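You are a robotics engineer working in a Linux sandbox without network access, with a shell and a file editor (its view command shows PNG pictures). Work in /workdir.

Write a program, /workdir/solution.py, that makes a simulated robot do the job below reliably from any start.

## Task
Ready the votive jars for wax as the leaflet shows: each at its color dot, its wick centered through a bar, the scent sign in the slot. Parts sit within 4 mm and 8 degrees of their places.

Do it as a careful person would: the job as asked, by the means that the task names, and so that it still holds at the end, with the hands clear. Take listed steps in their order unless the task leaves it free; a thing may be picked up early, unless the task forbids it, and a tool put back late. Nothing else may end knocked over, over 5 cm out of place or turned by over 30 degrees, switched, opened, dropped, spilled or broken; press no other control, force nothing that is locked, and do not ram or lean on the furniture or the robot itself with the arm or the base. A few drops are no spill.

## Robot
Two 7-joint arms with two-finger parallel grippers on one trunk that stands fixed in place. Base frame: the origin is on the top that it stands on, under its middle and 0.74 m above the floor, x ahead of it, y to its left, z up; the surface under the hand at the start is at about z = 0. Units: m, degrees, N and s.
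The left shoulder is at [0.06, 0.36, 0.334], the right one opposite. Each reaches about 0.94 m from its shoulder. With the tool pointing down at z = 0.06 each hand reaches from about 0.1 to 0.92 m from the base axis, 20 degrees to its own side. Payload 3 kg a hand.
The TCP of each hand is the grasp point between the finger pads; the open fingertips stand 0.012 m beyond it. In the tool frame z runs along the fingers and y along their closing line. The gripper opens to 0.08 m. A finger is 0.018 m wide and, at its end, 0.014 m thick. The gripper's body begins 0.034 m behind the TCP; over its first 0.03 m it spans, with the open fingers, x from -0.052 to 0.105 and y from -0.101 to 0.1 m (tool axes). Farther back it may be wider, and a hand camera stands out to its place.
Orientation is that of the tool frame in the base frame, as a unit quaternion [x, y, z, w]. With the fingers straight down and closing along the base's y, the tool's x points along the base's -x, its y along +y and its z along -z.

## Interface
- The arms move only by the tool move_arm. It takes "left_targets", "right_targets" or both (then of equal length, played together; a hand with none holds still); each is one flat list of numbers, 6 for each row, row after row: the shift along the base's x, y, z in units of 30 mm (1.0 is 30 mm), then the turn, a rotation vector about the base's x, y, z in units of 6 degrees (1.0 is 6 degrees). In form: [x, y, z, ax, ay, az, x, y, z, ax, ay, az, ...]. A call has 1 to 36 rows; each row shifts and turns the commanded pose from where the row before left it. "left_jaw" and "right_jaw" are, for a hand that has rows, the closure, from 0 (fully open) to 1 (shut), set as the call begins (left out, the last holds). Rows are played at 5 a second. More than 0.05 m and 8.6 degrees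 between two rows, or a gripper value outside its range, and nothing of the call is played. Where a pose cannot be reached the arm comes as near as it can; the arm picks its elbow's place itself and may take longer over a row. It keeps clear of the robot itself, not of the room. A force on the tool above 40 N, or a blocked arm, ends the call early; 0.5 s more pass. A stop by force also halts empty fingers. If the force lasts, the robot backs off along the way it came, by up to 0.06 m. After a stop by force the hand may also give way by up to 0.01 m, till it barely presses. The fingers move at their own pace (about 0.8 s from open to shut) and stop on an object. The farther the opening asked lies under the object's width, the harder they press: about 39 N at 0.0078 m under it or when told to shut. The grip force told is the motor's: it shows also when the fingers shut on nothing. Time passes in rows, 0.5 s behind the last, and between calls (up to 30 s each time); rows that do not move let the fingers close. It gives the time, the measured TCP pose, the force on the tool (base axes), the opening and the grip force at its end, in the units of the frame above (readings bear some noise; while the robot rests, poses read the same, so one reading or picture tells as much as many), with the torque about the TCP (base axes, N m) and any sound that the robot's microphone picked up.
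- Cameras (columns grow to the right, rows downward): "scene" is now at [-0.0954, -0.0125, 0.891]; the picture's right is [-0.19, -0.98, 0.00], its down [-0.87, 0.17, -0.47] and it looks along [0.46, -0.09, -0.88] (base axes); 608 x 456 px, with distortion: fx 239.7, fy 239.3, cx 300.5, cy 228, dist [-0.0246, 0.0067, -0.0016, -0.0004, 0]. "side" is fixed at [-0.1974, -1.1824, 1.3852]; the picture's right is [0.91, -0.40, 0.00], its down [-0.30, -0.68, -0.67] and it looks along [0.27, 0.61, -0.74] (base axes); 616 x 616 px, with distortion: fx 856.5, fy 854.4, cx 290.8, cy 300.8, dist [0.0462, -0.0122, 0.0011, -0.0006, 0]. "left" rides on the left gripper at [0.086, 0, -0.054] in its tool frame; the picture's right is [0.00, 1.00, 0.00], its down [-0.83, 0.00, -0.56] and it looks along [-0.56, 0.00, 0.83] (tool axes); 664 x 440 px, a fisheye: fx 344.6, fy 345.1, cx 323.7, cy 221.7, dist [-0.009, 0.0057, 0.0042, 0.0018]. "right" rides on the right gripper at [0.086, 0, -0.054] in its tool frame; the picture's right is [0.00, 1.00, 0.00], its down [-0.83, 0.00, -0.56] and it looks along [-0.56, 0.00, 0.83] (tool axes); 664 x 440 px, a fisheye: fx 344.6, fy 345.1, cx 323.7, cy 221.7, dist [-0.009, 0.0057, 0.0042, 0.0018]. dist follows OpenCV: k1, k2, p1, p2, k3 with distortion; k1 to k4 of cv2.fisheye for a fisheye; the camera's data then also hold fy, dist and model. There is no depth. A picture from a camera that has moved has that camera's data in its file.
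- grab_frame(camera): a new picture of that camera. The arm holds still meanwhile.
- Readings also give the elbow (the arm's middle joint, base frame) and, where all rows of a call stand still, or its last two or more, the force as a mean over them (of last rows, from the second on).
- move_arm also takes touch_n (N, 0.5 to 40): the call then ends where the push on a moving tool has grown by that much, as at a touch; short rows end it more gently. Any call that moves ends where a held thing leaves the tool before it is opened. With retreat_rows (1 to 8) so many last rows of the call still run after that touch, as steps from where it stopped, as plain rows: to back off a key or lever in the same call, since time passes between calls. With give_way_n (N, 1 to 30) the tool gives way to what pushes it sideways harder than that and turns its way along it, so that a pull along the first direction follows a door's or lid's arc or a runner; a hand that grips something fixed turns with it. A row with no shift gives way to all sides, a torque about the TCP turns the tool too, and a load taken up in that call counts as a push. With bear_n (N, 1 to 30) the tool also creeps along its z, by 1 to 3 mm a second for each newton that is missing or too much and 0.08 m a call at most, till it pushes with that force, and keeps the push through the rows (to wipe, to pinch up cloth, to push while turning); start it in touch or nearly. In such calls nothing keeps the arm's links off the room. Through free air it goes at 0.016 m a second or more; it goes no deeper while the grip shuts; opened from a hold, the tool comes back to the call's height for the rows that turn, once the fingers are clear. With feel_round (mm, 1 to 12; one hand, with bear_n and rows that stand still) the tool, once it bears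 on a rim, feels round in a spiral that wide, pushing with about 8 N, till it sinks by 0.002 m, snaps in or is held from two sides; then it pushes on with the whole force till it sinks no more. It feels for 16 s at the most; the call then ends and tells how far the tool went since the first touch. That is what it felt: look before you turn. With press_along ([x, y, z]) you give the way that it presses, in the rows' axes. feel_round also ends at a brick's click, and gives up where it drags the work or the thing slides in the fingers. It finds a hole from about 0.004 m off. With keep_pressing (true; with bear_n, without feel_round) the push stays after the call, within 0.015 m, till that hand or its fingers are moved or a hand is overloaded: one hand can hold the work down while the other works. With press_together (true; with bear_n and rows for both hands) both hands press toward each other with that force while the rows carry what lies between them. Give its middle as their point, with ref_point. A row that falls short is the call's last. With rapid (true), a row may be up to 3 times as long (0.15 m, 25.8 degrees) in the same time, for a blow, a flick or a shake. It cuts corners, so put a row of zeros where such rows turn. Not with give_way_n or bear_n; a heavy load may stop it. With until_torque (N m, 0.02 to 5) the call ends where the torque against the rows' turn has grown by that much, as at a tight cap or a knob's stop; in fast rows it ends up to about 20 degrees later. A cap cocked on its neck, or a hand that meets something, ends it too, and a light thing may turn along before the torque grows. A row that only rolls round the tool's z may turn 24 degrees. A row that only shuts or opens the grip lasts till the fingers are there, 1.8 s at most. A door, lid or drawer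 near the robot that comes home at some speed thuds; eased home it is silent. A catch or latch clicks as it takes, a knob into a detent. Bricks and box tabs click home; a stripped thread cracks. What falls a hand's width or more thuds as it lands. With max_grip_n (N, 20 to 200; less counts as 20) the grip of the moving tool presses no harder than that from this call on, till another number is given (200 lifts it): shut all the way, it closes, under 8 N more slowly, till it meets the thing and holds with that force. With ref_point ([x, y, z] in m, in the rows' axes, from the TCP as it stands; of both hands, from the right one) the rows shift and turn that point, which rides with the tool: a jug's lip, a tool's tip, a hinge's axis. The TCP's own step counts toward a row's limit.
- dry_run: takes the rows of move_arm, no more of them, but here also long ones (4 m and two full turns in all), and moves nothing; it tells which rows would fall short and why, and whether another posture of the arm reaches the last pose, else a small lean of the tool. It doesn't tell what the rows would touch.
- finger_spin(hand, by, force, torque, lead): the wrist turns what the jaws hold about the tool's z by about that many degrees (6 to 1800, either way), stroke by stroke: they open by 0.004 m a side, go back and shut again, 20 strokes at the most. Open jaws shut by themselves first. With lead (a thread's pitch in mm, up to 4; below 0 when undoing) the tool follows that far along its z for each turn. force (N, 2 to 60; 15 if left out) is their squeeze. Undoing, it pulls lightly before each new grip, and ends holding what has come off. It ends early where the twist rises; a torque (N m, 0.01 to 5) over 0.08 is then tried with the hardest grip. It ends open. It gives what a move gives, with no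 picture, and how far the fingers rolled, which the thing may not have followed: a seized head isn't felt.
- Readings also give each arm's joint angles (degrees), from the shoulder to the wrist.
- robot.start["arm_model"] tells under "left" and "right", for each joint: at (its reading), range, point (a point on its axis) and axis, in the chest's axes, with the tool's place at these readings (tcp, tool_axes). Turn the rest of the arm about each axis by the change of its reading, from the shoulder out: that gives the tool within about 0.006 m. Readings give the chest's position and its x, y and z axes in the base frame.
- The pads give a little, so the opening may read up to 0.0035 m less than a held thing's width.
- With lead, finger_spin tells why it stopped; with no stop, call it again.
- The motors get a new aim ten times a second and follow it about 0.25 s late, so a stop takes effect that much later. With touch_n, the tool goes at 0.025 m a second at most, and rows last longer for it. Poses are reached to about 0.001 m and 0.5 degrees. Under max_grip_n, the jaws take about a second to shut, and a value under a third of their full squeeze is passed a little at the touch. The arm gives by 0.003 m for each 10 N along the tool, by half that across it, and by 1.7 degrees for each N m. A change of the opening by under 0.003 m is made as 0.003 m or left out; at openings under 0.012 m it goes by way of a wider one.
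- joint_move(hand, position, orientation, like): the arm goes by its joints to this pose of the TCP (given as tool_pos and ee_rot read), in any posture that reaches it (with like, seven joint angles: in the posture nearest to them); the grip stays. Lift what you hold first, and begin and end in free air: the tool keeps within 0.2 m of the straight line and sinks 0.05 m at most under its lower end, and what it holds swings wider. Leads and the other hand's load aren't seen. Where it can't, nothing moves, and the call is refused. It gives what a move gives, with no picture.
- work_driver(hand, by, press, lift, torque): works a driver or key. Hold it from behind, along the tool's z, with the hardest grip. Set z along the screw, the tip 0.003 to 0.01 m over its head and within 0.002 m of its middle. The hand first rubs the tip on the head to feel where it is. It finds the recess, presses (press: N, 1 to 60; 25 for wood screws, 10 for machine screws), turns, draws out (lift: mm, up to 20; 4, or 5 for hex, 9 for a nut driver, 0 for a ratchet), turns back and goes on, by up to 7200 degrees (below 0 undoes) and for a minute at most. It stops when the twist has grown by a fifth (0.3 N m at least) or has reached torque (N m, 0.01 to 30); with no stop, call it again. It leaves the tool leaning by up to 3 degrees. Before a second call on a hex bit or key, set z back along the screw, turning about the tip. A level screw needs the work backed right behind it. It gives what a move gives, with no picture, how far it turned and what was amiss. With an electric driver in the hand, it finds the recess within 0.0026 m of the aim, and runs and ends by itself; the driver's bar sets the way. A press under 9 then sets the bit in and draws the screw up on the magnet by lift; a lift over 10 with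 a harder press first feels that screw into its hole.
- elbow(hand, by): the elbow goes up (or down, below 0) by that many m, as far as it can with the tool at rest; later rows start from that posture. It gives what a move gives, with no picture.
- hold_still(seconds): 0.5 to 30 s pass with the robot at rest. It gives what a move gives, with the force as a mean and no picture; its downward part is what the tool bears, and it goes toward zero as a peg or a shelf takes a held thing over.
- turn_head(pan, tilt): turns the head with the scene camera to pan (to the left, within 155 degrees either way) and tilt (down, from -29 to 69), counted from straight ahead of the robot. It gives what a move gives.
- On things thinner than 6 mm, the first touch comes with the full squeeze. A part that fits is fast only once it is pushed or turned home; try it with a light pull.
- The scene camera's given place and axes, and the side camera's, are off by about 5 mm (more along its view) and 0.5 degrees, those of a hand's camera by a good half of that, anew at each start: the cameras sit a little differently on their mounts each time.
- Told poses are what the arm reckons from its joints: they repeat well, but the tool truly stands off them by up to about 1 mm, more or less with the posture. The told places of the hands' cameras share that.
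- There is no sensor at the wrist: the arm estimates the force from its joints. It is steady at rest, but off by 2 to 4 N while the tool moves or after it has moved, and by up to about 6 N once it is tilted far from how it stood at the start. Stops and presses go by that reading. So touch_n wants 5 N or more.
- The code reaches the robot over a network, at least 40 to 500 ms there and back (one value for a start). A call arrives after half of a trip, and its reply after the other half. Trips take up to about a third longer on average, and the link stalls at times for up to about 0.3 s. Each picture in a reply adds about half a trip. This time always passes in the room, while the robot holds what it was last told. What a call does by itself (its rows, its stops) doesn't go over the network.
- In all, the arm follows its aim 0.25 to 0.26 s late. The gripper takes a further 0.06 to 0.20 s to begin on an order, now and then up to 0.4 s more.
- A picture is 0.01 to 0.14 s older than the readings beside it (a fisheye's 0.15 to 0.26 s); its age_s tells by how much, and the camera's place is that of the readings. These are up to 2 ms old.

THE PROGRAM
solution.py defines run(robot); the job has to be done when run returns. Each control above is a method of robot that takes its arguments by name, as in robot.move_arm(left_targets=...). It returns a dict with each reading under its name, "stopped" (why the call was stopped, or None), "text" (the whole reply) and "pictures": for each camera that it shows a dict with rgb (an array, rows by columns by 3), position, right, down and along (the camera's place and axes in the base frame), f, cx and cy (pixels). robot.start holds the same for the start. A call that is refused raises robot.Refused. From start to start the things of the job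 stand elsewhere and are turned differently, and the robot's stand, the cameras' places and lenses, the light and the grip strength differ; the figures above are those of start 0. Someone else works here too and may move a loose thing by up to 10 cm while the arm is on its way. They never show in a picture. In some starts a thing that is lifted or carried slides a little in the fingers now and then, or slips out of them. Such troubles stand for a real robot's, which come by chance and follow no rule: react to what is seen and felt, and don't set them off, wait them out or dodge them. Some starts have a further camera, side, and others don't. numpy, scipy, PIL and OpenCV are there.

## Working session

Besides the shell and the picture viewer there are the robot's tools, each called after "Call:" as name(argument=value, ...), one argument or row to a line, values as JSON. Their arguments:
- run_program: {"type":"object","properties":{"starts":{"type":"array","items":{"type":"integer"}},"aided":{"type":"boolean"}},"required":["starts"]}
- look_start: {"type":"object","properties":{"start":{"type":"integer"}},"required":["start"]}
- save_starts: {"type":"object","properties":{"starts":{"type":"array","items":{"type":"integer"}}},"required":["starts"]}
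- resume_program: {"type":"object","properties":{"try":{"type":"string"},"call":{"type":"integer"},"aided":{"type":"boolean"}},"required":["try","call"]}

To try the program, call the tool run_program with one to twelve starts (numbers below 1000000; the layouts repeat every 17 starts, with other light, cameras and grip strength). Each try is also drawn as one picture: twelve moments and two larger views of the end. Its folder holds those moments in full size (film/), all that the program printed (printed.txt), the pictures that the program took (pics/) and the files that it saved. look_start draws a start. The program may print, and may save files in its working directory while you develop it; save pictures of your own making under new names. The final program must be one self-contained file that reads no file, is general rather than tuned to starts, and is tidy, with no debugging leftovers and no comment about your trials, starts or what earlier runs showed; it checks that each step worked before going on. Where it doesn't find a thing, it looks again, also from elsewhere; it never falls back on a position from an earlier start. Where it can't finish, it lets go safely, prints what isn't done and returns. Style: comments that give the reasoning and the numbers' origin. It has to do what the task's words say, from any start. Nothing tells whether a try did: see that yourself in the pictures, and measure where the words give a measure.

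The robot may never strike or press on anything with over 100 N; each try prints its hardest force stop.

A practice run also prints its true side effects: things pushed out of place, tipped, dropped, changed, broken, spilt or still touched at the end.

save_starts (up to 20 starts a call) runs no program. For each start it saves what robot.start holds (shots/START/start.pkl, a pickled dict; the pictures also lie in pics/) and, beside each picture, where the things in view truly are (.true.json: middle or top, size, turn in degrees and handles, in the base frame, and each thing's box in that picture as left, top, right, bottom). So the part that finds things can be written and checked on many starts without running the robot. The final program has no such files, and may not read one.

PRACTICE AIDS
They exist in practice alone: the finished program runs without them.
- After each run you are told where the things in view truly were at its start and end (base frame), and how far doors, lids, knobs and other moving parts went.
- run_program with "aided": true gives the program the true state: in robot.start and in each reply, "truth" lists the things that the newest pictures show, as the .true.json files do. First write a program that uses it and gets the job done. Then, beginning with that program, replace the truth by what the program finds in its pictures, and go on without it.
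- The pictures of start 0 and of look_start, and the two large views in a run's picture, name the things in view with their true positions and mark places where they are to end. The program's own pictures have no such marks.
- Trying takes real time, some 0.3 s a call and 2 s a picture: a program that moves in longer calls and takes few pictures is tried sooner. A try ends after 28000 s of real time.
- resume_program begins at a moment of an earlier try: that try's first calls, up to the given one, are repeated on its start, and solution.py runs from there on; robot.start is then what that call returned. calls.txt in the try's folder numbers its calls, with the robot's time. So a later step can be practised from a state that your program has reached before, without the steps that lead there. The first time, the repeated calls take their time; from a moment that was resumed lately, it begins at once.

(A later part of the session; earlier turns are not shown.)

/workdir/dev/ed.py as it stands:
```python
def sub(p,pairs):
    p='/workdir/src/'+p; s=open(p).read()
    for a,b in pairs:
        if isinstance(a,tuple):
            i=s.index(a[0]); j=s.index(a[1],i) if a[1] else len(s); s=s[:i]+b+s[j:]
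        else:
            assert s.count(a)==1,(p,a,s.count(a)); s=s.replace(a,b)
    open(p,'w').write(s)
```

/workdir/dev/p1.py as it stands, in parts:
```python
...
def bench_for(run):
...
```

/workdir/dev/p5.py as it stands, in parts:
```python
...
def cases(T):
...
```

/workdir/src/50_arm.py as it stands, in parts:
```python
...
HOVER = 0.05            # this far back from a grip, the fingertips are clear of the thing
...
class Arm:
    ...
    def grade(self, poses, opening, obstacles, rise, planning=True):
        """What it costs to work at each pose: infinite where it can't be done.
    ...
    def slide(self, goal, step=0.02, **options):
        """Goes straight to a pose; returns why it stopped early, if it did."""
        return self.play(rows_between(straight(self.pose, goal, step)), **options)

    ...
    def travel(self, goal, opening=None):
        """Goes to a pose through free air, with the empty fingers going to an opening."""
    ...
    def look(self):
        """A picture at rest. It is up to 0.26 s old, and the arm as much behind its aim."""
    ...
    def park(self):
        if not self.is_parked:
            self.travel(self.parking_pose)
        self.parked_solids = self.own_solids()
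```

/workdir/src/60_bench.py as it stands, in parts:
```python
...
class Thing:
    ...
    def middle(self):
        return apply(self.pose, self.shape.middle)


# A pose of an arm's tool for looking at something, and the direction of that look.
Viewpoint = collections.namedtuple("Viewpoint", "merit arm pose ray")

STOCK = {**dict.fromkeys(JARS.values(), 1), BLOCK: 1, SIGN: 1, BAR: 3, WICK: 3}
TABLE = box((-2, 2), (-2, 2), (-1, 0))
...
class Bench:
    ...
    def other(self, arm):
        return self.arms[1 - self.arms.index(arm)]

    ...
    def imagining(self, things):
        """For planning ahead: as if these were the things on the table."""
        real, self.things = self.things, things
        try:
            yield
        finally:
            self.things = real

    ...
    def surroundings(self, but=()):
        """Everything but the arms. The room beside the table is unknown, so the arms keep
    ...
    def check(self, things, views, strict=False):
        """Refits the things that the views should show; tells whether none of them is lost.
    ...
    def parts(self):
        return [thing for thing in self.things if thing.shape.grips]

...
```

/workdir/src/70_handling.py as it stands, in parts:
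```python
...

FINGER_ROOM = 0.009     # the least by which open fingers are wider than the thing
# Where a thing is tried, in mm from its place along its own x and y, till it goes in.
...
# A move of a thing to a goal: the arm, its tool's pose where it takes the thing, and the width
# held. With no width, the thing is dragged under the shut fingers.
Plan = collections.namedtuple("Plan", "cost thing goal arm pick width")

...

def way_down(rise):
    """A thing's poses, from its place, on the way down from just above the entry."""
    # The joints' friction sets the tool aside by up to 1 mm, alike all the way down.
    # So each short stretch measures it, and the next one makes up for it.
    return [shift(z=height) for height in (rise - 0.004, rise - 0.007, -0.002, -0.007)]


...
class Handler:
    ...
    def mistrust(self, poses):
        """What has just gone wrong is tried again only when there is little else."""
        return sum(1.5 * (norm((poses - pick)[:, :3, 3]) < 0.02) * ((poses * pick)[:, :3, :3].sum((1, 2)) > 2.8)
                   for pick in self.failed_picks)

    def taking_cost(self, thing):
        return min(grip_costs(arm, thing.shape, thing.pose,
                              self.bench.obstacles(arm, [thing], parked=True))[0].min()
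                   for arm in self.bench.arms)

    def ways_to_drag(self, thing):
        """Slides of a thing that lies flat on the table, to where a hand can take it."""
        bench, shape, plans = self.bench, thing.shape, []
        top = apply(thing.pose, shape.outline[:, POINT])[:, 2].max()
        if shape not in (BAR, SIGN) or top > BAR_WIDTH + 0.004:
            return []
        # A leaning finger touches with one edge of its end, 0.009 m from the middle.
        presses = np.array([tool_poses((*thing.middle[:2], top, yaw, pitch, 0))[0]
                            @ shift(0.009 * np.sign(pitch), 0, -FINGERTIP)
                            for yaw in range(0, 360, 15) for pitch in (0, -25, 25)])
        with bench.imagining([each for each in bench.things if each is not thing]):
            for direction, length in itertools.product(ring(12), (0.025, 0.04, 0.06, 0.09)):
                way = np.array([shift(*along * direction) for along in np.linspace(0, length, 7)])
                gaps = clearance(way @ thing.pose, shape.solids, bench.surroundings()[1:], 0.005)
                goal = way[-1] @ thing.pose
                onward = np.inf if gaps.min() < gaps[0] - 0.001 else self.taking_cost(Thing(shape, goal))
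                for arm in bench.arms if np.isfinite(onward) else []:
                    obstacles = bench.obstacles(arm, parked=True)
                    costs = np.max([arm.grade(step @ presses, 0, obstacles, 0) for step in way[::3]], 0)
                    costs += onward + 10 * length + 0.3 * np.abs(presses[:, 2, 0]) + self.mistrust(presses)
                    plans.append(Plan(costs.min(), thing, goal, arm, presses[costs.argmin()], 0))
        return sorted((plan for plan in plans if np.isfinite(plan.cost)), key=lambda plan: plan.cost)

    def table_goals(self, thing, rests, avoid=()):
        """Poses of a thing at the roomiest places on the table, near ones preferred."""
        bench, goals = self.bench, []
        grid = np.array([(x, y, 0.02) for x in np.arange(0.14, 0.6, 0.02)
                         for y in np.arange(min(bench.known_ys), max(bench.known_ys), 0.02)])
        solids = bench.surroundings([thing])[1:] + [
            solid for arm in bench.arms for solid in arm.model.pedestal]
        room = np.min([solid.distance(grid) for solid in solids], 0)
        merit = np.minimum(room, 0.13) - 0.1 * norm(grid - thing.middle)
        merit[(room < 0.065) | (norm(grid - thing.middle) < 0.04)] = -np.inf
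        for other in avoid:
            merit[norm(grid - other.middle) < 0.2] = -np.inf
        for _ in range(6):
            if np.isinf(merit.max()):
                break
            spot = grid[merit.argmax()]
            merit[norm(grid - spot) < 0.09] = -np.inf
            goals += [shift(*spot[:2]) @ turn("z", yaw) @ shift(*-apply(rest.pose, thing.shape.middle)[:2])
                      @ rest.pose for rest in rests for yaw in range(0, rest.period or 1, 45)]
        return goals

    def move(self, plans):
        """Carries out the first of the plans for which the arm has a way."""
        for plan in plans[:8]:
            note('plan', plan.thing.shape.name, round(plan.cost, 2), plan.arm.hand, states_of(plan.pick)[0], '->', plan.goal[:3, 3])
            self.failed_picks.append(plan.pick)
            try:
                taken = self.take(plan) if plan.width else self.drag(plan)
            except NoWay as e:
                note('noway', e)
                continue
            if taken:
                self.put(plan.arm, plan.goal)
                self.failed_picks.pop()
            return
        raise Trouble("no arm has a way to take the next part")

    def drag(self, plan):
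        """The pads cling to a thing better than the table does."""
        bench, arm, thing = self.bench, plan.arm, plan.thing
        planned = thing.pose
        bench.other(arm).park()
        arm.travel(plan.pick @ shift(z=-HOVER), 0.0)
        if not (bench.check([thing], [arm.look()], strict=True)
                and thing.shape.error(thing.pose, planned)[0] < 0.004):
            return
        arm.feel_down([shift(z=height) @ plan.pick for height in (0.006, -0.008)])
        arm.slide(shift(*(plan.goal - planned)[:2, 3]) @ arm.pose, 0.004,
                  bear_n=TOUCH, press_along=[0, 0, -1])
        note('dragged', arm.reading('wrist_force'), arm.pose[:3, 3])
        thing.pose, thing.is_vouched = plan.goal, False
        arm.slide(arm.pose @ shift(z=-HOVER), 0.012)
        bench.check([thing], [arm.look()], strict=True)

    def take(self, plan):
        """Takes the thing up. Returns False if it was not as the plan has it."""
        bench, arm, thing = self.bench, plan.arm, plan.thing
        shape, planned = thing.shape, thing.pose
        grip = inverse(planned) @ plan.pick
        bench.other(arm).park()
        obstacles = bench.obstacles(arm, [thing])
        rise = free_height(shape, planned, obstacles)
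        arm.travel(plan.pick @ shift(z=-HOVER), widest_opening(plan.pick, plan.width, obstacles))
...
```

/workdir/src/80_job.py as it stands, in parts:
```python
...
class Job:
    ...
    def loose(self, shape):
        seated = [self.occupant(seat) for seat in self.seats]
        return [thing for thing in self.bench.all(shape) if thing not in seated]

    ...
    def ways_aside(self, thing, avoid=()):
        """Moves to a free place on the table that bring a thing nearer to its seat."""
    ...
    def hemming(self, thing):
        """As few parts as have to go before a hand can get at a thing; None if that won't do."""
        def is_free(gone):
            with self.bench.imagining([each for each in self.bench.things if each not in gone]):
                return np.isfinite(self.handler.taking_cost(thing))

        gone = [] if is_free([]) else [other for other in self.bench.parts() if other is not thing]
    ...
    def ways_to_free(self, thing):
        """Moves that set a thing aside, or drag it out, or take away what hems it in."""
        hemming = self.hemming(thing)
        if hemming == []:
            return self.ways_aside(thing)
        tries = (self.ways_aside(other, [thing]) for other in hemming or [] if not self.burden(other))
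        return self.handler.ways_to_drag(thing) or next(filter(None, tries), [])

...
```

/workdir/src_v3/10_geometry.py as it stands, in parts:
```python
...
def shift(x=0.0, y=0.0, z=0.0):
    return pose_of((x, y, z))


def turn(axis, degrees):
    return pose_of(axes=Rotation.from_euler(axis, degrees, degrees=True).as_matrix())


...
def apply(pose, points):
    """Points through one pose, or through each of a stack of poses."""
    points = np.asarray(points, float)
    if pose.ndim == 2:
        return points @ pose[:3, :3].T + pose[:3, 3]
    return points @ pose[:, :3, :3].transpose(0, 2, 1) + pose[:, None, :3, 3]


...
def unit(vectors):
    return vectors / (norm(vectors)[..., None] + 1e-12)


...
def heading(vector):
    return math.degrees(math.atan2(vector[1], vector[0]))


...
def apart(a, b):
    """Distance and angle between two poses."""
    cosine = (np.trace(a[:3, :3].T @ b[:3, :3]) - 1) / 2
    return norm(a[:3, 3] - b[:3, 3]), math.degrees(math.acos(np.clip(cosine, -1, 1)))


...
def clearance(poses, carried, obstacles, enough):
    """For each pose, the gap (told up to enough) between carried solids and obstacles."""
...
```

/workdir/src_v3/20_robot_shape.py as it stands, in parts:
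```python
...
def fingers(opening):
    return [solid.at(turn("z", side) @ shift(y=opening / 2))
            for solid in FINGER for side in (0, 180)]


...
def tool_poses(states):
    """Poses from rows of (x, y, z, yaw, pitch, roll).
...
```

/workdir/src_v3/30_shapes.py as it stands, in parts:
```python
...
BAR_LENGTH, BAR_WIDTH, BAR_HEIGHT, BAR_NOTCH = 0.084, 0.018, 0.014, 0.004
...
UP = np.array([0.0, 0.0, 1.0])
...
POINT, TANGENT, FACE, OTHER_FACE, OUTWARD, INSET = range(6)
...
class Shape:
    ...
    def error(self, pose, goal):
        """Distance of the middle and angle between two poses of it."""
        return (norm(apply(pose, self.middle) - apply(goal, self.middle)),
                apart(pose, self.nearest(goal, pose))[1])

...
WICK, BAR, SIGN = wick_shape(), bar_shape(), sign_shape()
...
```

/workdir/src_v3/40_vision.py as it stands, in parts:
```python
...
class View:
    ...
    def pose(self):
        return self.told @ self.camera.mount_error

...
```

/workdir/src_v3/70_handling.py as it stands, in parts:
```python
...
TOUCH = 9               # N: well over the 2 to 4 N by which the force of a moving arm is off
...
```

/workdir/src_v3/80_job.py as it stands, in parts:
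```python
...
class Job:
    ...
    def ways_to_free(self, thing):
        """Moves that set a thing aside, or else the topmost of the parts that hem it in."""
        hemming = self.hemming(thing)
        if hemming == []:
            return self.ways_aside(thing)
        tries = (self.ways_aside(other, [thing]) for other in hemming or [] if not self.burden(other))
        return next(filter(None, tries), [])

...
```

View /workdir/runs/021_start15/film.png

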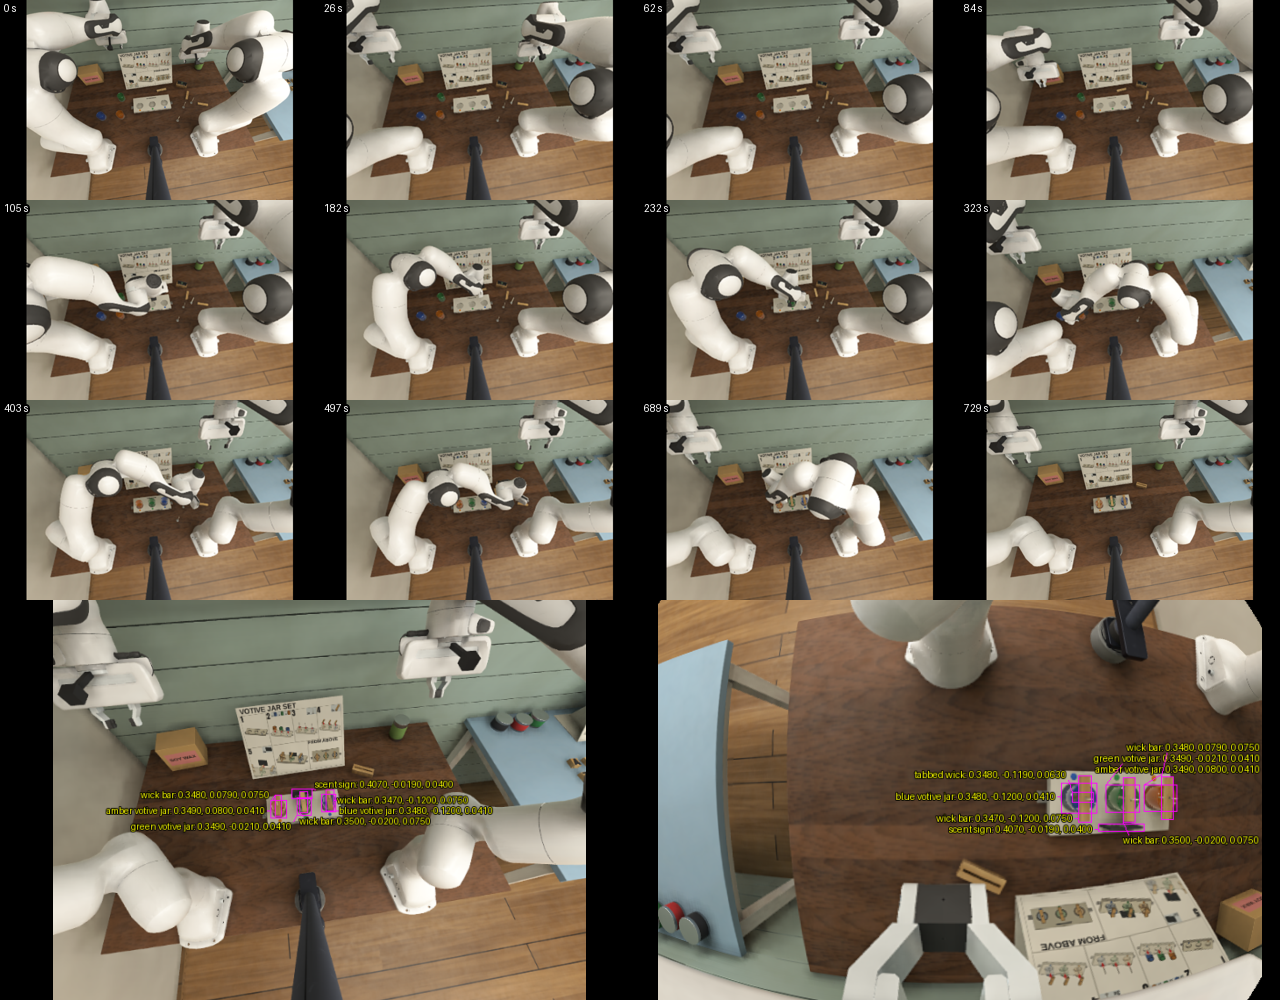

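```bash
cd /workdir; grep -E "mouth" -B4 runs/021_start15/notes.txt | cut -c1-150; awk '/plan sign/{f=1} f' runs/021_start6/notes.txt | grep -E "down|load|tray" | cut -c1-110 | awk 'NR<5 || NR%3==0'; cp solution.py /tmp/dev_sol.py; cat > solution.py <<'E'
import numpy as np, pickle
def run(robot):
    np.set_printoptions(precision=1,suppress=True)
    r=robot.start; P=lambda r:np.array(r['left_tool_pos']); p0=P(r)
    def go(r,goal,n,pre=0,**k):
        d=(goal-P(r))/0.03/n
        return robot.move_arm(left_targets=[0]*6*pre+[*d,0,0,0]*n,**k)
    def bar():
        T=robot.grab_frame(camera='left')['truth']; s=min([t for t in T if 'wick bar' in t['name']],key=lambda t:abs(t['centre'][1]+0.13)+abs(t['centre'][0]-.47))
        return np.array(s['centre']),s['yaw'],s['tilt']
    for d,pre,n,bear in (((-.02,0),8,8,9),((0,-.03),8,12,9),((.02,0),8,8,15),((0,.03),8,8,15),((-.02,0),0,8,0),((0,-.03),0,8,0),((.015,0),8,20,5)):
        r=go(r,P(r)+(0,0,0.02),2); c,y,t=bar(); r=go(r,np.r_[c[:2],0.031],3); r=go(r,np.r_[c[:2],0.018],7,touch_n=9); a=P(r)
        if bear: r=go(r,a+(*d,0),n,pre,bear_n=bear,press_along=[0,0,-1])
        else: r=go(r,a-(0,0,0.003),2); r=go(r,a+(*d,-0.003)+(0,0,P(r)[2]-a[2]+0.003),n)
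        f=r['left_wrist_force']; b=P(r); r=go(r,P(r)+(0,0,0.02),2); c2,y2,t2=bar()
        print(d,pre,n,bear,'tool',(b-a)*1000,'bar',(c2-c)*1000,y2-y,t2,f,r['stopped'])
E
```

```text
[164 p34 290s cpu74] refit amber jar err[ 3.3 -33. -0. ] t0/0 s0.10c0.06n474 GONE
[164 p34 290s cpu81] found amber jar err[-1.2 -0.6 0.5] t1/0 s0.77c0.88n474
[168 p35 305s cpu82] refit amber jar err[-1. -0.1 0.5] t0/0 s0.95c0.69n122 
[169 p35 311s cpu82] down [ 0.8 -0.3 -0. ] None [-0.1, -0.6, 1.1]
[170 p35 313s cpu82] mouth amber jar err[-1. -0.1 0.5] t0/0 True
[296 p63 436s cpu73] load sign err[0.2 0.6 0.6] y-0.2 t1/0 s0.91c1.00n47 [0.6 0.4 0.3 0.8 0.2 0. ] 0.004
[300 p64 440s cpu73] load sign err[0.1 0.7 0.9] y0.1 t1/1 s0.85c0.94n47 [ 0. -0. 0.1 0.6 0. 0.3] 0.004
[300 p64 440s cpu73] tray s0.99c0.61n70 [0.1 0.4 1.1]
[301 p64 442s cpu73] down [ 0.4 2.7 25.2] None [1.2, -1.0, 0.7]
[303 p64 445s cpu73] down [ 0.3 4. 18.7] stopped in row 5 (ri [0.8, -1.0, 0.4]
[307 p64 450s cpu73] down [ 0.4 3.6 18.5] stopped in row 4 (ri [0.5, -1.5, 0.1]
[311 p64 454s cpu73] down [ 0.3 3.6 18.4] stopped in row 5 (ri [0.5, -2.5, 1.4]
[315 p64 459s cpu73] down [ 0.3 4. 18.5] stopped in row 5 (ri [-0.7, -2.4, 1.0]
[319 p64 464s cpu73] down [ 0.4 4.3 18.4] stopped in row 5 (ri [1.3, -1.2, 1.6]
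[323 p64 468s cpu73] down [ 0.2 3.7 18.6] stopped in row 4 (ri [1.7, -0.2, 1.6]
[327 p64 473s cpu74] down [ 0. 3.9 18.5] stopped in row 4 (ri [-0.5, -2.3, 0.8]
[331 p64 478s cpu74] down [ 0.3 4.1 18.6] stopped in row 5 (ri [0.3, -3.1, 0.9]
[335 p64 482s cpu74] down [ 0.4 3.7 14. ] None [-0.3, -2.9, -0.3]
[338 p64 486s cpu74] down [-0.3 1.7 6.3] stopped in row 6 (ri [0.1, -2.4, 1.7]
```

Call:
resume_program(
  try="021_start15",
  call=78,
  aided=true,
)

```text
start 15: the program ran to its end; ended at 237 s after 51 calls; force stops 0; side effects: none; picture: runs/022_start15/film.png
truly, at the start (base frame, m): amber votive jar middle [0.285, 0.231, 0.031], turned 94.0 degrees; tabbed wick middle [0.19, -0.201, 0.045], turned -124.0 degrees; wick bar middle [0.485, -0.119, 0.007], turned -83.0 degrees; green votive jar middle [0.442, 0.226, 0.031], turned 53.0 degrees; tabbed wick middle [0.329, -0.348, 0.045], turned -111.0 degrees; wick bar middle [0.4, -0.331, 0.007], turned -23.0 degrees; blue votive jar middle [0.293, 0.375, 0.031], turned 179.0 degrees; tabbed wick middle [0.298, -0.273, 0.045], turned -116.0 degrees; wick bar middle [0.297, -0.437, 0.007], turned -108.0 degrees; scent sign middle [0.506, -0.304, 0.038], turned -116.0 degrees; sign block middle [0.506, -0.304, 0.013], turned -116.0 degrees; scent oil tin middle [0.699, -0.52, 0.055], turned 0.0 degrees; leaflet middle [0.64, -0.017, 0.133], turned -88.0 degrees; soy wax box middle [0.689, 0.48, 0.07], turned -84.0 degrees
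truly, at the end (base frame, m): amber votive jar middle [0.285, 0.231, 0.031], turned 94.0 degrees; tabbed wick middle [0.19, -0.201, 0.045], turned -124.0 degrees; wick bar middle [0.475, -0.105, 0.007], turned -83.0 degrees; green votive jar middle [0.442, 0.226, 0.031], turned 53.0 degrees; tabbed wick middle [0.329, -0.348, 0.045], turned -111.0 degrees; wick bar middle [0.4, -0.331, 0.007], turned -23.0 degrees; blue votive jar middle [0.293, 0.375, 0.031], turned 179.0 degrees; tabbed wick middle [0.298, -0.273, 0.045], turned -116.0 degrees; wick bar middle [0.297, -0.437, 0.007], turned -108.0 degrees; scent sign middle [0.506, -0.304, 0.038], turned -116.0 degrees; leaflet middle [0.64, -0.017, 0.133], turned -88.0 degrees; sign block middle [0.506, -0.304, 0.013], turned -116.0 degrees
(-0.02, 0) 8 8 9 tool [-18.2  -0.5  -0.1] bar [-7. -1.  0.] 0.0 0 [3.9, -1.8, 9.6] None
(0, -0.03) 8 12 9 tool [  0.1 -28.8   0.1] bar [-1. -7.  0.] 0.0 0 [3.0, 3.9, 10.1] None
(0.02, 0) 8 8 15 tool [19.9 -1.8 -0.2] bar [ 6. -1.  0.] 0.0 0 [-4.1, 2.0, 17.5] None
(0, 0.03) 8 8 15 tool [ 1.4 24.7 -0.2] bar [ 2. 28.  0.] 0.0 0 [-0.6, -7.6, 15.9] None
(-0.02, 0) 0 8 0 tool [-18.5   0.3   0. ] bar [-13.   0.   0.] 0.0 0 [5.0, 0.7, 7.3] None
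(0, -0.03) 0 8 0 tool [ -0.3 -29.7   0.1] bar [ 0. -5.  0.] 0.0 0 [3.7, 4.1, 7.5] None
(0.015, 0) 8 20 5 tool [14.8  0.4 -0.1] bar [3. 0. 0.] 0.0 0 [-0.5, -1.8, 4.4] None
```

```bash
cd /workdir/dev; cat > /tmp/e4.py <<'E'
import sys; sys.path.insert(0,'/workdir/dev')
from ed import sub
sub('70_handling.py',[
('''# held. With no width, the thing is dragged under the shut fingers.
''','''# held. With no width, the shut fingers push the thing along the table.
'''),
('''FINGER_ROOM = 0.009 ''','''RUN_UP = 0.008          # how far behind a thing the fingers come down to push it
FINGER_ROOM = 0.009 '''),
('''def way_down(rise):''','''def pushing_poses(thing, direction):
    """The tool's poses behind a flat thing: square to it, the shut fingers 2 mm off the table."""
    poses = tool_poses([(*thing.middle[:2], 0.002, heading(direction) + yaw, pitch, 0)
                        for yaw in range(0, 360, 90) for pitch in (0, -25, 25)])
    tips = apply(poses, np.concatenate([solid.pose[:3, 3] + solid.samples @ solid.pose[:3, :3].T
                                        for solid in fingers(0)[:2]])) - poses[:, None, :3, 3]
    back = ((thing.middle - thing.points) @ direction).max() + (tips @ direction).max(1) + RUN_UP
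    poses[:, :3, 3] -= np.outer(back, direction) + np.outer(tips[:, :, 2].min(1), UP)
    return poses


def way_down(rise):'''),
(('    def ways_to_drag','    def table_goals'),'''    def ways_to_push(self, thing):
        """Pushes of a thing that lies flat on the table, to where a hand can take it."""
        bench, shape, plans = self.bench, thing.shape, []
        if shape not in (BAR, SIGN) or thing.points[:, 2].max() > BAR_WIDTH + 0.004:
            return []
        for side, length in itertools.product(range(0, 360, 90), (0.02, 0.03, 0.05, 0.08, 0.12)):
            direction = turn("z", heading(thing.pose[:3, 0]) + side)[:3, 0]
            way = np.array([shift(*along * direction) for along in np.linspace(0, length, 13)])
            gaps = clearance(way @ thing.pose, shape.solids, bench.surroundings([thing])[1:], 0.005)
            if gaps.min() < gaps[0] - 0.001:
                continue
            goal, poses = way[-1] @ thing.pose, pushing_poses(thing, direction)
            with bench.imagining([each for each in bench.things if each is not thing]):
                onward = self.taking_cost(Thing(shape, goal))
            for arm in bench.arms:
                obstacles = bench.obstacles(arm, [thing], parked=True)
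                costs = np.max([arm.grade(step @ poses, 0, obstacles, 0) for step in way[::3]], 0)
                costs += onward + 10 * length + np.abs(poses[:, 2, 0]) + self.mistrust(poses)
                plans.append(Plan(costs.min(), thing, goal, arm, poses[costs.argmin()], 0))
        return sorted((plan for plan in plans if np.isfinite(plan.cost)), key=lambda plan: plan.cost)

'''),
('self.drag(plan)','self.push(plan)'),
(('    def drag(self','    def take(self'),'''    def push(self, plan):
        bench, arm, thing = self.bench, plan.arm, plan.thing
        planned, way = thing.pose, (plan.goal - thing.pose)[:3, 3]
        bench.other(arm).park()
        arm.travel(plan.pick @ shift(z=-HOVER), 0.0)
        if not (bench.check([thing], [arm.look()], strict=True)
                and thing.shape.error(thing.pose, planned)[0] < 0.004):
            return
        arm.slide(plan.pick, 0.006, touch_n=TOUCH)
        if apart(arm.pose, plan.pick)[0] < 0.003:
            arm.slide(shift(*way + RUN_UP * unit(way)) @ plan.pick, 0.005, touch_n=TOUCH)
            thing.pose, thing.is_vouched = plan.goal, False
        arm.slide(arm.pose @ shift(z=-HOVER), 0.012)
        bench.check([thing], [arm.look()], strict=True)

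'''),
])
sub('60_bench.py',[('''        return apply(self.pose, self.shape.middle)

''','''        return apply(self.pose, self.shape.middle)

    @property
    def points(self):
        return apply(self.pose, self.shape.outline[:, POINT])

''')])
sub('80_job.py',[('or drag it out','or push it out'),('ways_to_drag','ways_to_push')])
E
python3 /tmp/e4.py; python3 p1.py 017_start15 | head -5; cat p5.py
```

```text
017_start15 15
    later bar [ 0.484 -0.12   0.01 ] inf
  bar       0.90 left  at [ 0.51  -0.117  0.014] yaw 7 pitch 0 ASIDE w0 [ 0.454 -0.123  0.001] 12s
  green jar 0.07 left  at [0.441 0.226 0.051] yaw -15 pitch 15  14s
  amber jar 0.32 left  at [0.283 0.231 0.05 ] yaw -30 pitch 30  15s
from p1 import *
def rehearse(job):
    b=job.bench; t0=time.time(); out=[]
    for k in range(24):
        if not [s for s in job.open_seats() if any(s is x for x in job.seats[:job.n+1])]: break
        P=job.next_plans()
        if not P: out.append('STUCK '+job.open_seats()[0].name); break
        p=P[0]; s=states_of(p.pick)[0]; seat=any(p.goal is x.pose for x in job.seats)
        out.append(f"{p.thing.shape.name} {p.cost:.1f} {p.arm.hand[0]} p{s[4]:.0f}"+('' if seat else f'>rest{p.thing.shape.rest_of(p.goal).steps}'))
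        p.thing.pose=p.goal
        for a in b.arms: a.pose=p.pick if a is p.arm else a.parking_pose
    return '; '.join(out)+f' ({time.time()-t0:.0f}s)'
def cases(T):
    def at(shape,rest,x,y,z,yaw): 
        r=shape.rests[rest].pose; return T@shift(x,y,z)@turn('z',yaw)@shift(*-apply(r,shape.middle)[:2])@r
    def lean(shape,x,y,z,yaw,tilt): return T@shift(x,y,z)@turn('z',yaw)@turn('y',tilt)@shift(*-shape.middle)
    C={'sign flat':(9,at(SIGN,2,0.05,-0.26,0,20)),'sign flat2':(9,at(SIGN,2,0.03,-0.23,0,100)),'sign flat behind':(9,at(SIGN,2,0.125,-0.08,0,90)),
       'sign flat front':(9,at(SIGN,2,-0.11,-0.08,0,40)),
       'sign on tray':(9,T@shift(0.045,-0.05,0.05)@turn('z',90)@turn('x',-22)@shift(z=-.03)),
       'sign tray edge':(9,T@shift(0.098,-0.05,0.014)@turn('z',90)@turn('x',-67)@shift(z=-.03)),
       'bar between':(8,at(BAR,0,0.0,-0.05,0.022,0)),'bar between flipped':(8,at(BAR,3,0.01,-0.05,0.022,5)),'bar between side':(8,at(BAR,2,-0.01,0.05,0.022,-5)),
       'bar behind':(8,at(BAR,0,0.05,-0.05,0.022,80)),'bar behind side':(8,at(BAR,2,0.05,-0.05,0.022,80)),
       'bar beside tray':(8,at(BAR,2,0.0,-0.175,0.0,10)),'bar back of tray':(8,at(BAR,2,0.095,-0.05,0.0,85)),
       'bar in jar':(8,lean(BAR,0.004,-0.108,0.058,60,62)),
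       'wick lying between':(5,at(WICK,1,0,-0.05,0.022,170)),'wick lying behind':(5,at(WICK,1,0.045,-0.05,0.022,80)),'wick in jar':(5,lean(WICK,-0.011,-0.108,0.062,200,28)),
       'jar lying':(2,at(JARS['blue'],1,-0.13,-0.1,0,40)),'jar in recess':(2,lean(JARS['blue'],0.002,-0.1,0.047,40,17)),'jar on top':(2,at(JARS['blue'],0,0.03,-0.05,0.022,0))}
    return C
if __name__=='__main__':
  for run in sys.argv[1].split(','):
    job=bench_for(run); b=job.bench; init={t:t.pose for t in b.things}; print(run,b.tray.pose[:2,3])
    seats=list(job.seats)
    for name,(n,pose) in cases(b.tray.pose).items():
        if sys.argv[2:] and not any(k in name for k in sys.argv[2:]): continue
        for t in init: t.pose=init[t]
        job.n=n; job.foreseen_things=list(b.things)
        for s in seats[:n]: job.loose(s.shape)[0].pose=s.pose
        t=job.loose(seats[n].shape)[0]; t.pose=pose; job.foreseen_things.remove(t)
        print('  ',name,':',rehearse(job),flush=True)
```

```bash
cd /workdir/dev; sed -i "s/+('' if seat else f'>rest/+('' if p.width else ' PUSH')+('' if seat else f'>rest/" p5.py; (timeout 550 python3 p5.py 017_start13 sign "bar b" > /tmp/a.txt 2>&1 &) ; timeout 550 python3 p5.py 017_start14 sign "bar b" > /tmp/b.txt 2>&1; sleep 5; cut -c1-260 /tmp/a.txt /tmp/b.txt
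```

```text
017_start13 [0.35 0.03]
   sign flat : sign 9.4 l p0>rest2; sign 7.7 l p-20>rest1; sign 3.7 r p75>rest0; sign 2.0 r p15 (15s)
   sign flat2 : sign 10.1 l p0>rest2; sign 7.2 l p-20>rest1; sign 3.8 r p75>rest0; sign 2.1 r p15 (11s)
   sign flat behind : STUCK sign in the slot (3s)
   sign flat front : sign 11.2 l p10>rest2; sign 7.3 l p-20>rest1; sign 3.8 r p75>rest0; sign 2.2 r p15 (13s)
   sign on tray : bar 2.2 r p0>rest0; wick 0.4 r p15>rest0; sign 2.4 r p14>rest0; wick 0.2 r p15; bar 1.3 r p0; sign 2.0 r p15 (25s)
   sign tray edge : STUCK sign in the slot (0s)
   bar between : bar 3.5 l p45 (1s)
   bar between flipped : bar 11.7 l p30>rest1; bar 4.1 l p75>rest0; bar 1.1 l p30 (11s)
   bar between side : bar 1.6 l p15>rest0; bar 9.2 r p30>rest1; bar 1.2 l p15; bar 3.8 r p-60>rest0; bar 1.1 r p30 (15s)
   bar behind : bar 4.6 l p0 (0s)
   bar behind side : bar 1.6 l p15>rest0; wick 0.4 l p15>rest0; green jar 0.1 l p15>rest0; bar 6.8 r p30>rest1; bar 3.6 l p75>rest0; green jar 0.1 l p15; wick 0.2 l p15; bar 0.8 l p15; bar 1.1 l p30 (33s)
017_start14 [ 0.299 -0.02 ]
   sign flat : sign 7.9 l p-10>rest1; sign 3.7 r p60>rest0; sign 2.1 r p15 (5s)
   sign flat2 : sign 9.9 l p0>rest2; sign 7.0 l p-20>rest1; sign 3.8 r p60>rest0; sign 2.1 r p15 (12s)
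   sign flat behind : sign 1.4 l p25 PUSH>rest2; sign 10.2 l p10>rest2; sign 9.4 l p-10>rest1; sign 3.7 r p60>rest0; sign 2.1 r p15 (18s)
   sign flat front : sign 11.2 l p10>rest2; sign 7.2 l p-20>rest1; sign 3.8 r p60>rest0; sign 2.3 r p15 (13s)
   sign on tray : sign 5.9 l p0>rest0; sign 2.8 l p0 (2s)
   sign tray edge : STUCK sign in the slot (0s)
   bar between : bar 2.5 l p45 (1s)
   bar between flipped : bar 9.2 l p-30>rest1; bar 3.2 l p75>rest0; bar 1.0 l p15 (12s)
   bar between side : bar 1.8 l p15>rest0; bar 6.8 r p30>rest1; bar 1.2 l p15; bar 3.8 l p75>rest0; bar 1.0 l p15 (14s)
   bar behind : bar 4.0 l p0 (0s)
   bar behind side : wick 0.4 l p15>rest0; blue jar 0.3 l p15>rest0; bar 7.8 l p30>rest1; bar 3.7 r p-60>rest0; blue jar 0.5 l p15; wick 0.2 l p15; bar 1.1 l p30 (25s)
   bar beside tray : wick 0.4 l p15>rest0; blue jar 1.2 r p15>rest0; bar 6.6 l p-0>rest2; bar 4.8 l p-15>rest1; bar 3.3 r p75>rest0; blue jar 0.2 r p15; wick 0.3 r p15; bar 0.9 r p15 (37s)
   bar back of tray : STUCK bar on the blue jar (9s)
```

```bash
cd /workdir; cat /tmp/a.txt | tail -3 | cut -c1-200; for f in runs/01[3-7]*/notes.txt runs/021*/notes.txt; do awk -v f=$(basename $(dirname $f)) '/ plan /{p=$0} /left the tool|slipped out/{t=$0; w=1} w&&/ found /{print f, substr(p,index(p,"plan"),48), "|", substr(t,index(t,"TROUBLE")+8,22), substr(t,index(t,"ended"),42), "|", substr($0,index($0,"found"),60); w=0}' $f; done | cut -c1-230
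```

```text
   bar behind : bar 4.6 l p0 (0s)
   bar behind side : bar 1.6 l p15>rest0; wick 0.4 l p15>rest0; green jar 0.1 l p15>rest0; bar 6.8 r p30>rest1; bar 3.6 l p75>rest0; green jar 0.1 l p15; wick 0.2 l p15; bar 0.8 l p15; bar 1.1 l p30 (
   bar beside tray : wick 0.4 l p15>rest0; blue jar 0.1 l p15>rest0; bar 6.3 l p0>rest2; bar 8.8 l p30>rest1; bar 4.7 r p45>rest1; bar 2.5 r p75>rest0; blue jar 0.3 r p30; wick 0.6 l p15; bar 1.3 r p1
014_start4 plan bar 2.05 left [ 0.371 -0.2541 0.0225 -5.020 | the left hand ended 15 ended 159 mm and 4 degrees off its goal (s | found bar err[ 0.9 0.3 -0.2] y-0.3 t90/90 s0.86c0.73n278
014_start4 plan bar 5.31 left [ 0.2565 -0.2602 0.0169 179.9 | the left hand ended 29 ended 29 mm and 8 degrees off its goal (st | found bar err[0.5 1.2 0. ] y-0.3 t90/90 s0.95c0.80n281
016_start6 plan bar 1.61 left [ 0.4134 -0.2928 0.0223 -100. | the left hand ended 20 ended 208 mm and 72 degrees off its goal ( | found bar err[-0.6 0.4 0.4] y-0.2 t90/90 s0.86c0.70n284
016_start6 plan bar 5.26 left [ 0.4179 -0.2691 0.0175 -99.2 | the left hand ended 38 ended 38 mm and 40 degrees off its goal (s | found bar err[-0.1 -0.1 0.4] y0.2 t90/90 s0.85c0.55n272
017_start11 plan green jar 0.28 left [ 0.2852 0.2083 0.0498  | the left hand ended 21 ended 211 mm and 0 degrees off its goal (s | found green jar err[ 0.3 0.9 -0.1] t0/0 s0.91c0.90n474
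017_start15 plan wick 0.33 left [ 0.3271 -0.3489 0.081 -105. | the left hand ended 24 ended 242 mm and 38 degrees off its goal ( | found wick err[-1. -0.6 0.4] t0/0 s0.94c0.70n227
017_start6 plan green jar 0.18 left [ 0.5318 0.3919 0.052 7 | the left hand ended 34 ended 340 mm and 67 degrees off its goal ( | found green jar err[-0.6 0.6 0.5] t90/90 s0.85c0.98n268
017_start6 plan blue jar 0.68 left [ 0.3631 0.4033 0.0512 1 | the left hand ended 33 ended 339 mm and 0 degrees off its goal (s | found blue jar err[-0.4 0.3 0.7] t89/90 s0.77c0.93n320
017_start6 plan wick 0.24 left [ 0.3101 -0.2779 0.0816 -15. | the left hand ended 29 ended 291 mm and 0 degrees off its goal (s | found wick (no truth) s0.92c0.77n204
017_start6 plan wick 0.45 left [ 0.1598 -0.1195 0.0812 -150 | the left hand ended 21 ended 215 mm and 13 degrees off its goal ( | found wick (no truth) s0.96c0.90n226
021_start15 plan amber jar 0.32 left [ 0.2831 0.2306 0.0502  | the left hand ended 13 ended 133 mm and 23 degrees off its goal ( | found amber jar err[-1.2 -0.6 0.5] t1/0 s0.77c0.88n474
```

```bash
cd /workdir/dev; cat > /tmp/e5.py <<'E'
import sys; sys.path.insert(0,'/workdir/dev')
from ed import sub
sub('70_handling.py',[
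('for pitch in (0, -25, 25)])','for pitch in (0, -25, 25, -50, 50)])'),
('''        if shape not in (BAR, SIGN) or thing.points[:, 2].max() > BAR_WIDTH + 0.004:
''','''        heights = thing.points[:, 2]
        if shape not in (BAR, SIGN) or heights.min() > 0.004 or heights.max() > 0.04:
'''),
('(0.02, 0.03, 0.05, 0.08, 0.12)','(0.02, 0.03, 0.05, 0.09, 0.14, 0.2)'),
])
E
python3 /tmp/e5.py; timeout 500 python3 p5.py 017_start13,017_start14 "flat behind" "tray edge" "back of" | cut -c1-250; cd ..; dev/build.sh
```

```text
017_start13 [0.35 0.03]
   sign flat behind : STUCK sign in the slot (3s)
   sign tray edge : STUCK sign in the slot (10s)
   bar back of tray : STUCK bar on the blue jar (7s)
017_start14 [ 0.299 -0.02 ]
   sign flat behind : sign 1.4 l p25 PUSH>rest2; sign 10.2 l p10>rest2; sign 9.4 l p-10>rest1; sign 3.7 r p60>rest0; sign 2.1 r p15 (20s)
   sign tray edge : STUCK sign in the slot (16s)
   bar back of tray : STUCK bar on the blue jar (11s)
```

```bash
cd /workdir/dev; cat > /tmp/e6.py <<'E'
import sys; sys.path.insert(0,'/workdir/dev')
from ed import sub
sub('80_job.py',[
('''                return np.isfinite(self.handler.taking_cost(thing))
''','''                return (np.isfinite(self.handler.taking_cost(thing))
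                        or self.handler.ways_to_push(thing))
'''),
('''            return self.ways_aside(thing)
        tries''','''            return self.ways_aside(thing) or self.handler.ways_to_push(thing)
        tries'''),
('return self.handler.ways_to_push(thing) or next(','return next('),
])
E
python3 /tmp/e6.py; (timeout 560 python3 p5.py 017_start13 "flat behind" "tray edge" "back of" > /tmp/a.txt 2>&1 &); timeout 560 python3 p5.py 017_start14 "tray edge" "back of" | cut -c1-300; sleep 20; cut -c1-300 /tmp/a.txt; cd ..; dev/build.sh
```

```text
017_start14 [ 0.299 -0.02 ]
   sign tray edge : STUCK sign in the slot (25s)
   bar back of tray : STUCK bar on the blue jar (16s)
017_start13 [0.35 0.03]
   sign flat behind : STUCK sign in the slot (6s)
   sign tray edge : STUCK sign in the slot (17s)
   bar back of tray : STUCK bar on the blue jar (13s)
```

```bash
cd /workdir/dev; cat > q2.py <<'E'
from p5 import *
job=bench_for('017_start14'); b=job.bench; h=job.handler; seats=job.seats
n,pose=cases(b.tray.pose)['bar back of tray']
for s in seats[:n]: job.loose(s.shape)[0].pose=s.pose
t=job.loose(seats[n].shape)[0]; t.pose=pose
print([ (x.shape.name,x.pose[:2,3]) for x in b.things if not x.shape.grips], t.middle)
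for gone in ([],[x for x in b.parts() if x is not t]):
  with b.imagining([x for x in b.things if x not in gone]):
    for side,length in itertools.product(range(0,360,90),(0.02,0.05,0.09,0.14,0.2)):
        d=turn("z", heading(t.pose[:3, 0]) + side)[:3, 0]
        way = np.array([shift(*along * d) for along in np.linspace(0, length, 13)])
        gaps = clearance(way @ t.pose, t.shape.solids, b.surroundings([t])[1:], 0.005)
        if gaps.min() < gaps[0] - 0.001: continue
        poses=pushing_poses(t,d)
        with b.imagining([e for e in b.things if e is not t]): on=h.taking_cost(Thing(t.shape,way[-1]@t.pose))
        print(len(gone),d[:2],length,round(on,1),[np.round([arm.grade(step @ poses, 0, b.obstacles(arm,[t],parked=True), 0).min() for step in way[::3]],1) for arm in b.arms])
E
python3 q2.py
```

```text
[('tray', array([ 0.299, -0.02 ])), ('leaflet', array([0.516, 0.062])), ('wax box', array([0.638, 0.48 ])), ('oil tin', array([ 0.65 , -0.521])), ('sign block', array([ 0.513, -0.249]))] [ 0.394 -0.07   0.009]
0 [0.087 0.996] 0.02 inf [array([1.1, 1.1, 1.1, 1. , 1. ]), array([inf, 1.4, 1.2, 1.2, 1.2])]
0 [0.087 0.996] 0.05 inf [array([1.1, 1. , 1. , 0.2, 0.2]), array([inf, 1.3, 1.1, 0.2, 0.2])]
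0 [0.087 0.996] 0.09 inf [array([1.1, 1. , 0.2, 0.2, 1.1]), array([inf, 1.2, 0.2, 0.2, 1.1])]
0 [0.087 0.996] 0.14 1.2 [array([1.1, 0.3, 0.2, 1.1, 0.7]), array([inf, 0.3, 0.2, 1.1, 0.7])]
0 [0.087 0.996] 0.2 0.0 [array([1.1, 0.2, 1.1, 0.2, 0.7]), array([inf, 0.2, 1.1, 0.2, 0.7])]
0 [-0.087 -0.996] 0.02 inf [array([1.1, 1.1, 1.1, 1.1, 1.1]), array([1.1, 1.1, 1.1, 1.1, 1.1])]
0 [ 0.996 -0.087] 0.02 inf [array([inf, inf, inf, inf, 1.3]), array([inf, inf, inf, inf, inf])]
0 [ 0.996 -0.087] 0.05 1.1 [array([inf, inf, 0.2, 0.2, 0.2]), array([inf, inf, 0.2, 0.2, 0.2])]
0 [ 0.996 -0.087] 0.09 inf [array([inf, 0.4, 0.2, 0.2, 0.5]), array([inf, 0.4, 0.2, 0.2, 0.8])]
9 [0.087 0.996] 0.02 inf [array([0.5, 0.4, 0.3, 0.2, 0.2]), array([inf, 0.4, 0.3, 0.2, 0.2])]
9 [0.087 0.996] 0.05 inf [array([0.5, 0.3, 0.2, 0.2, 0.2]), array([inf, 0.3, 0.2, 0.2, 0.2])]
9 [0.087 0.996] 0.09 1.4 [array([0.5, 0.2, 0.2, 0.2, 0.2]), array([inf, 0.2, 0.2, 0.2, 0.2])]
9 [0.087 0.996] 0.14 0.1 [array([0.5, 0.2, 0.2, 0.2, 0.2]), array([inf, 0.2, 0.2, 0.2, 0.2])]
9 [0.087 0.996] 0.2 0.0 [array([0.5, 0.2, 0.2, 0.2, 0.2]), array([inf, 0.2, 0.2, 0.2, 0.2])]
9 [-0.087 -0.996] 0.02 inf [array([0.2, 0.2, 0.2, 0.2, 0.2]), array([0.2, 0.2, 0.2, 0.2, 0.2])]
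9 [ 0.996 -0.087] 0.02 0.1 [array([inf, inf, inf, inf, 1.3]), array([inf, inf, inf, inf, inf])]
9 [ 0.996 -0.087] 0.05 1.1 [array([inf, inf, 0.2, 0.2, 0.2]), array([inf, inf, 0.2, 0.2, 0.2])]
9 [ 0.996 -0.087] 0.09 inf [array([inf, 0.4, 0.2, 0.2, 0.5]), array([inf, 0.4, 0.2, 0.2, 0.8])]
```

```bash
cd /workdir/dev; cat > q2.py <<'E'
from p5 import *
job=bench_for('017_start14'); b=job.bench; h=job.handler; seats=job.seats
n,pose=cases(b.tray.pose)['bar back of tray']
for s in seats[:n]: job.loose(s.shape)[0].pose=s.pose
t=job.loose(seats[n].shape)[0]; t.pose=pose
print('push',len(h.ways_to_push(t)),t.points[:,2].min(),t.points[:,2].max())
H=job.hemming(t); print(H and [(x.shape.name,x.middle) for x in H])
d=turn("z", heading(t.pose[:3, 0]))[:3, 0]; poses=pushing_poses(t,d); arm=b.arms[0]
with b.imagining([x for x in b.things if x is t or not x.shape.grips]):
  for a in np.linspace(0,.14,5): print(np.round(arm.grade(shift(*a*d)@poses,0,b.obstacles(arm,[t],parked=True),0),1))
E
python3 q2.py; grep -n "def ways_to_push" -A24 ../src/70_handling.py | head -8
```

```text
push 0 0.0 0.018000000000000002
None
[inf inf inf inf inf 0.5 inf inf inf inf inf inf inf inf inf 0.5 inf inf inf inf]
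[inf inf inf inf inf 0.8 1.  2.5 inf inf inf inf inf inf inf 0.8 inf 0.2 inf inf]
[inf inf inf inf inf 1.3 1.6 inf inf inf inf inf inf inf inf 1.3 inf 0.2 inf inf]
[inf inf inf inf inf inf 2.3 inf inf inf inf inf 1.1 inf inf inf inf 0.2 inf inf]
[inf inf inf inf inf inf inf inf inf inf inf inf 1.  inf inf inf inf 0.2 inf inf]
130:    def ways_to_push(self, thing):
131-        """Pushes of a thing that lies flat on the table, to where a hand can take it."""
132-        bench, shape, plans = self.bench, thing.shape, []
133-        heights = thing.points[:, 2]
134-        if shape not in (BAR, SIGN) or heights.min() > 0.004 or heights.max() > 0.04:
135-            return []
136-        for side, length in itertools.product(range(0, 360, 90), (0.02, 0.03, 0.05, 0.09, 0.14, 0.2)):
137-            direction = turn("z", heading(thing.pose[:3, 0]) + side)[:3, 0]
```

```bash
cd /workdir/dev; cat > /tmp/e7.py <<'E'
import sys; sys.path.insert(0,'/workdir/dev')
from ed import sub
sub('70_handling.py',[
(('    def ways_to_push','    def table_goals'),'''    def ways_to_push(self, thing):
        """Pushes of a thing that lies on the table, toward a place where a hand can take it."""
        bench, shape, plans = self.bench, thing.shape, []
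        heights = thing.points[:, 2]
        if shape not in (BAR, SIGN) or heights.min() > 0.004 or heights.max() > 0.04:
            return []
        lengths = np.array([0, 0.015, 0.03, 0.05, 0.07, 0.09, 0.115, 0.14, 0.17, 0.2])
        with bench.imagining([each for each in bench.things if each is not thing]):
            for side in range(0, 360, 90):
                direction = turn("z", heading(thing.pose[:3, 0]) + side)[:3, 0]
                way = np.array([shift(*length * direction) for length in lengths])
                gaps = clearance(way @ thing.pose, shape.solids, bench.surroundings()[1:], 0.005)
                way = way[np.minimum.accumulate(gaps) > gaps[0] - 0.001]
                onward = [self.taking_cost(Thing(shape, step @ thing.pose)) + 10 * length
                          for step, length in zip(way, lengths)]
                last, poses = np.argmin(onward), pushing_poses(thing, direction)
                for arm in bench.arms if last else []:
                    obstacles = bench.obstacles(arm, parked=True)
                    costs = np.maximum.accumulate([arm.grade(step @ poses, 0, obstacles, 0)
                                                   for step in way[:last + 1]])
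                    costs += onward[last] + np.abs(poses[:, 2, 0]) + self.mistrust(poses)
                    # Where the hand can't go all the way in one posture, it goes a part.
                    plans += [Plan(costs[end].min() + 30 * (lengths[last] - lengths[end]), thing,
                                   way[end] @ thing.pose, arm, poses[costs[end].argmin()], 0)
                              for end in range(1, last + 1) if np.isfinite(costs[end].min())]
        return sorted(plans, key=lambda plan: plan.cost)

'''),
])
E
python3 /tmp/e7.py; (timeout 560 python3 p5.py 017_start13 "flat behind" "tray edge" "back of" > /tmp/a.txt 2>&1 &); python3 p1.py 017_start15 | head -4; timeout 500 python3 p5.py 017_start14 "tray edge" "back of" | cut -c1-300; sleep 20; cut -c1-300 /tmp/a.txt; cd ..; dev/build.sh
```

```text
017_start15 15
    later bar [ 0.484 -0.12   0.01 ] inf
  bar       0.90 left  at [ 0.51  -0.117  0.014] yaw 7 pitch 0 ASIDE w0 [ 0.454 -0.123  0.001] 16s
  green jar 0.07 left  at [0.441 0.226 0.051] yaw -15 pitch 15  18s
017_start14 [ 0.299 -0.02 ]
   sign tray edge : STUCK sign in the slot (6s)
   bar back of tray : bar 6.4 l p0 PUSH>rest2; bar 2.8 l p25 PUSH>rest2; bar 5.6 r p30>rest1; bar 2.7 l p75>rest0; bar 1.0 l p-15 (22s)
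017_start13 [0.35 0.03]
   sign flat behind : STUCK sign in the slot (5s)
   sign tray edge : STUCK sign in the slot (4s)
   bar back of tray : STUCK bar on the blue jar (3s)
```

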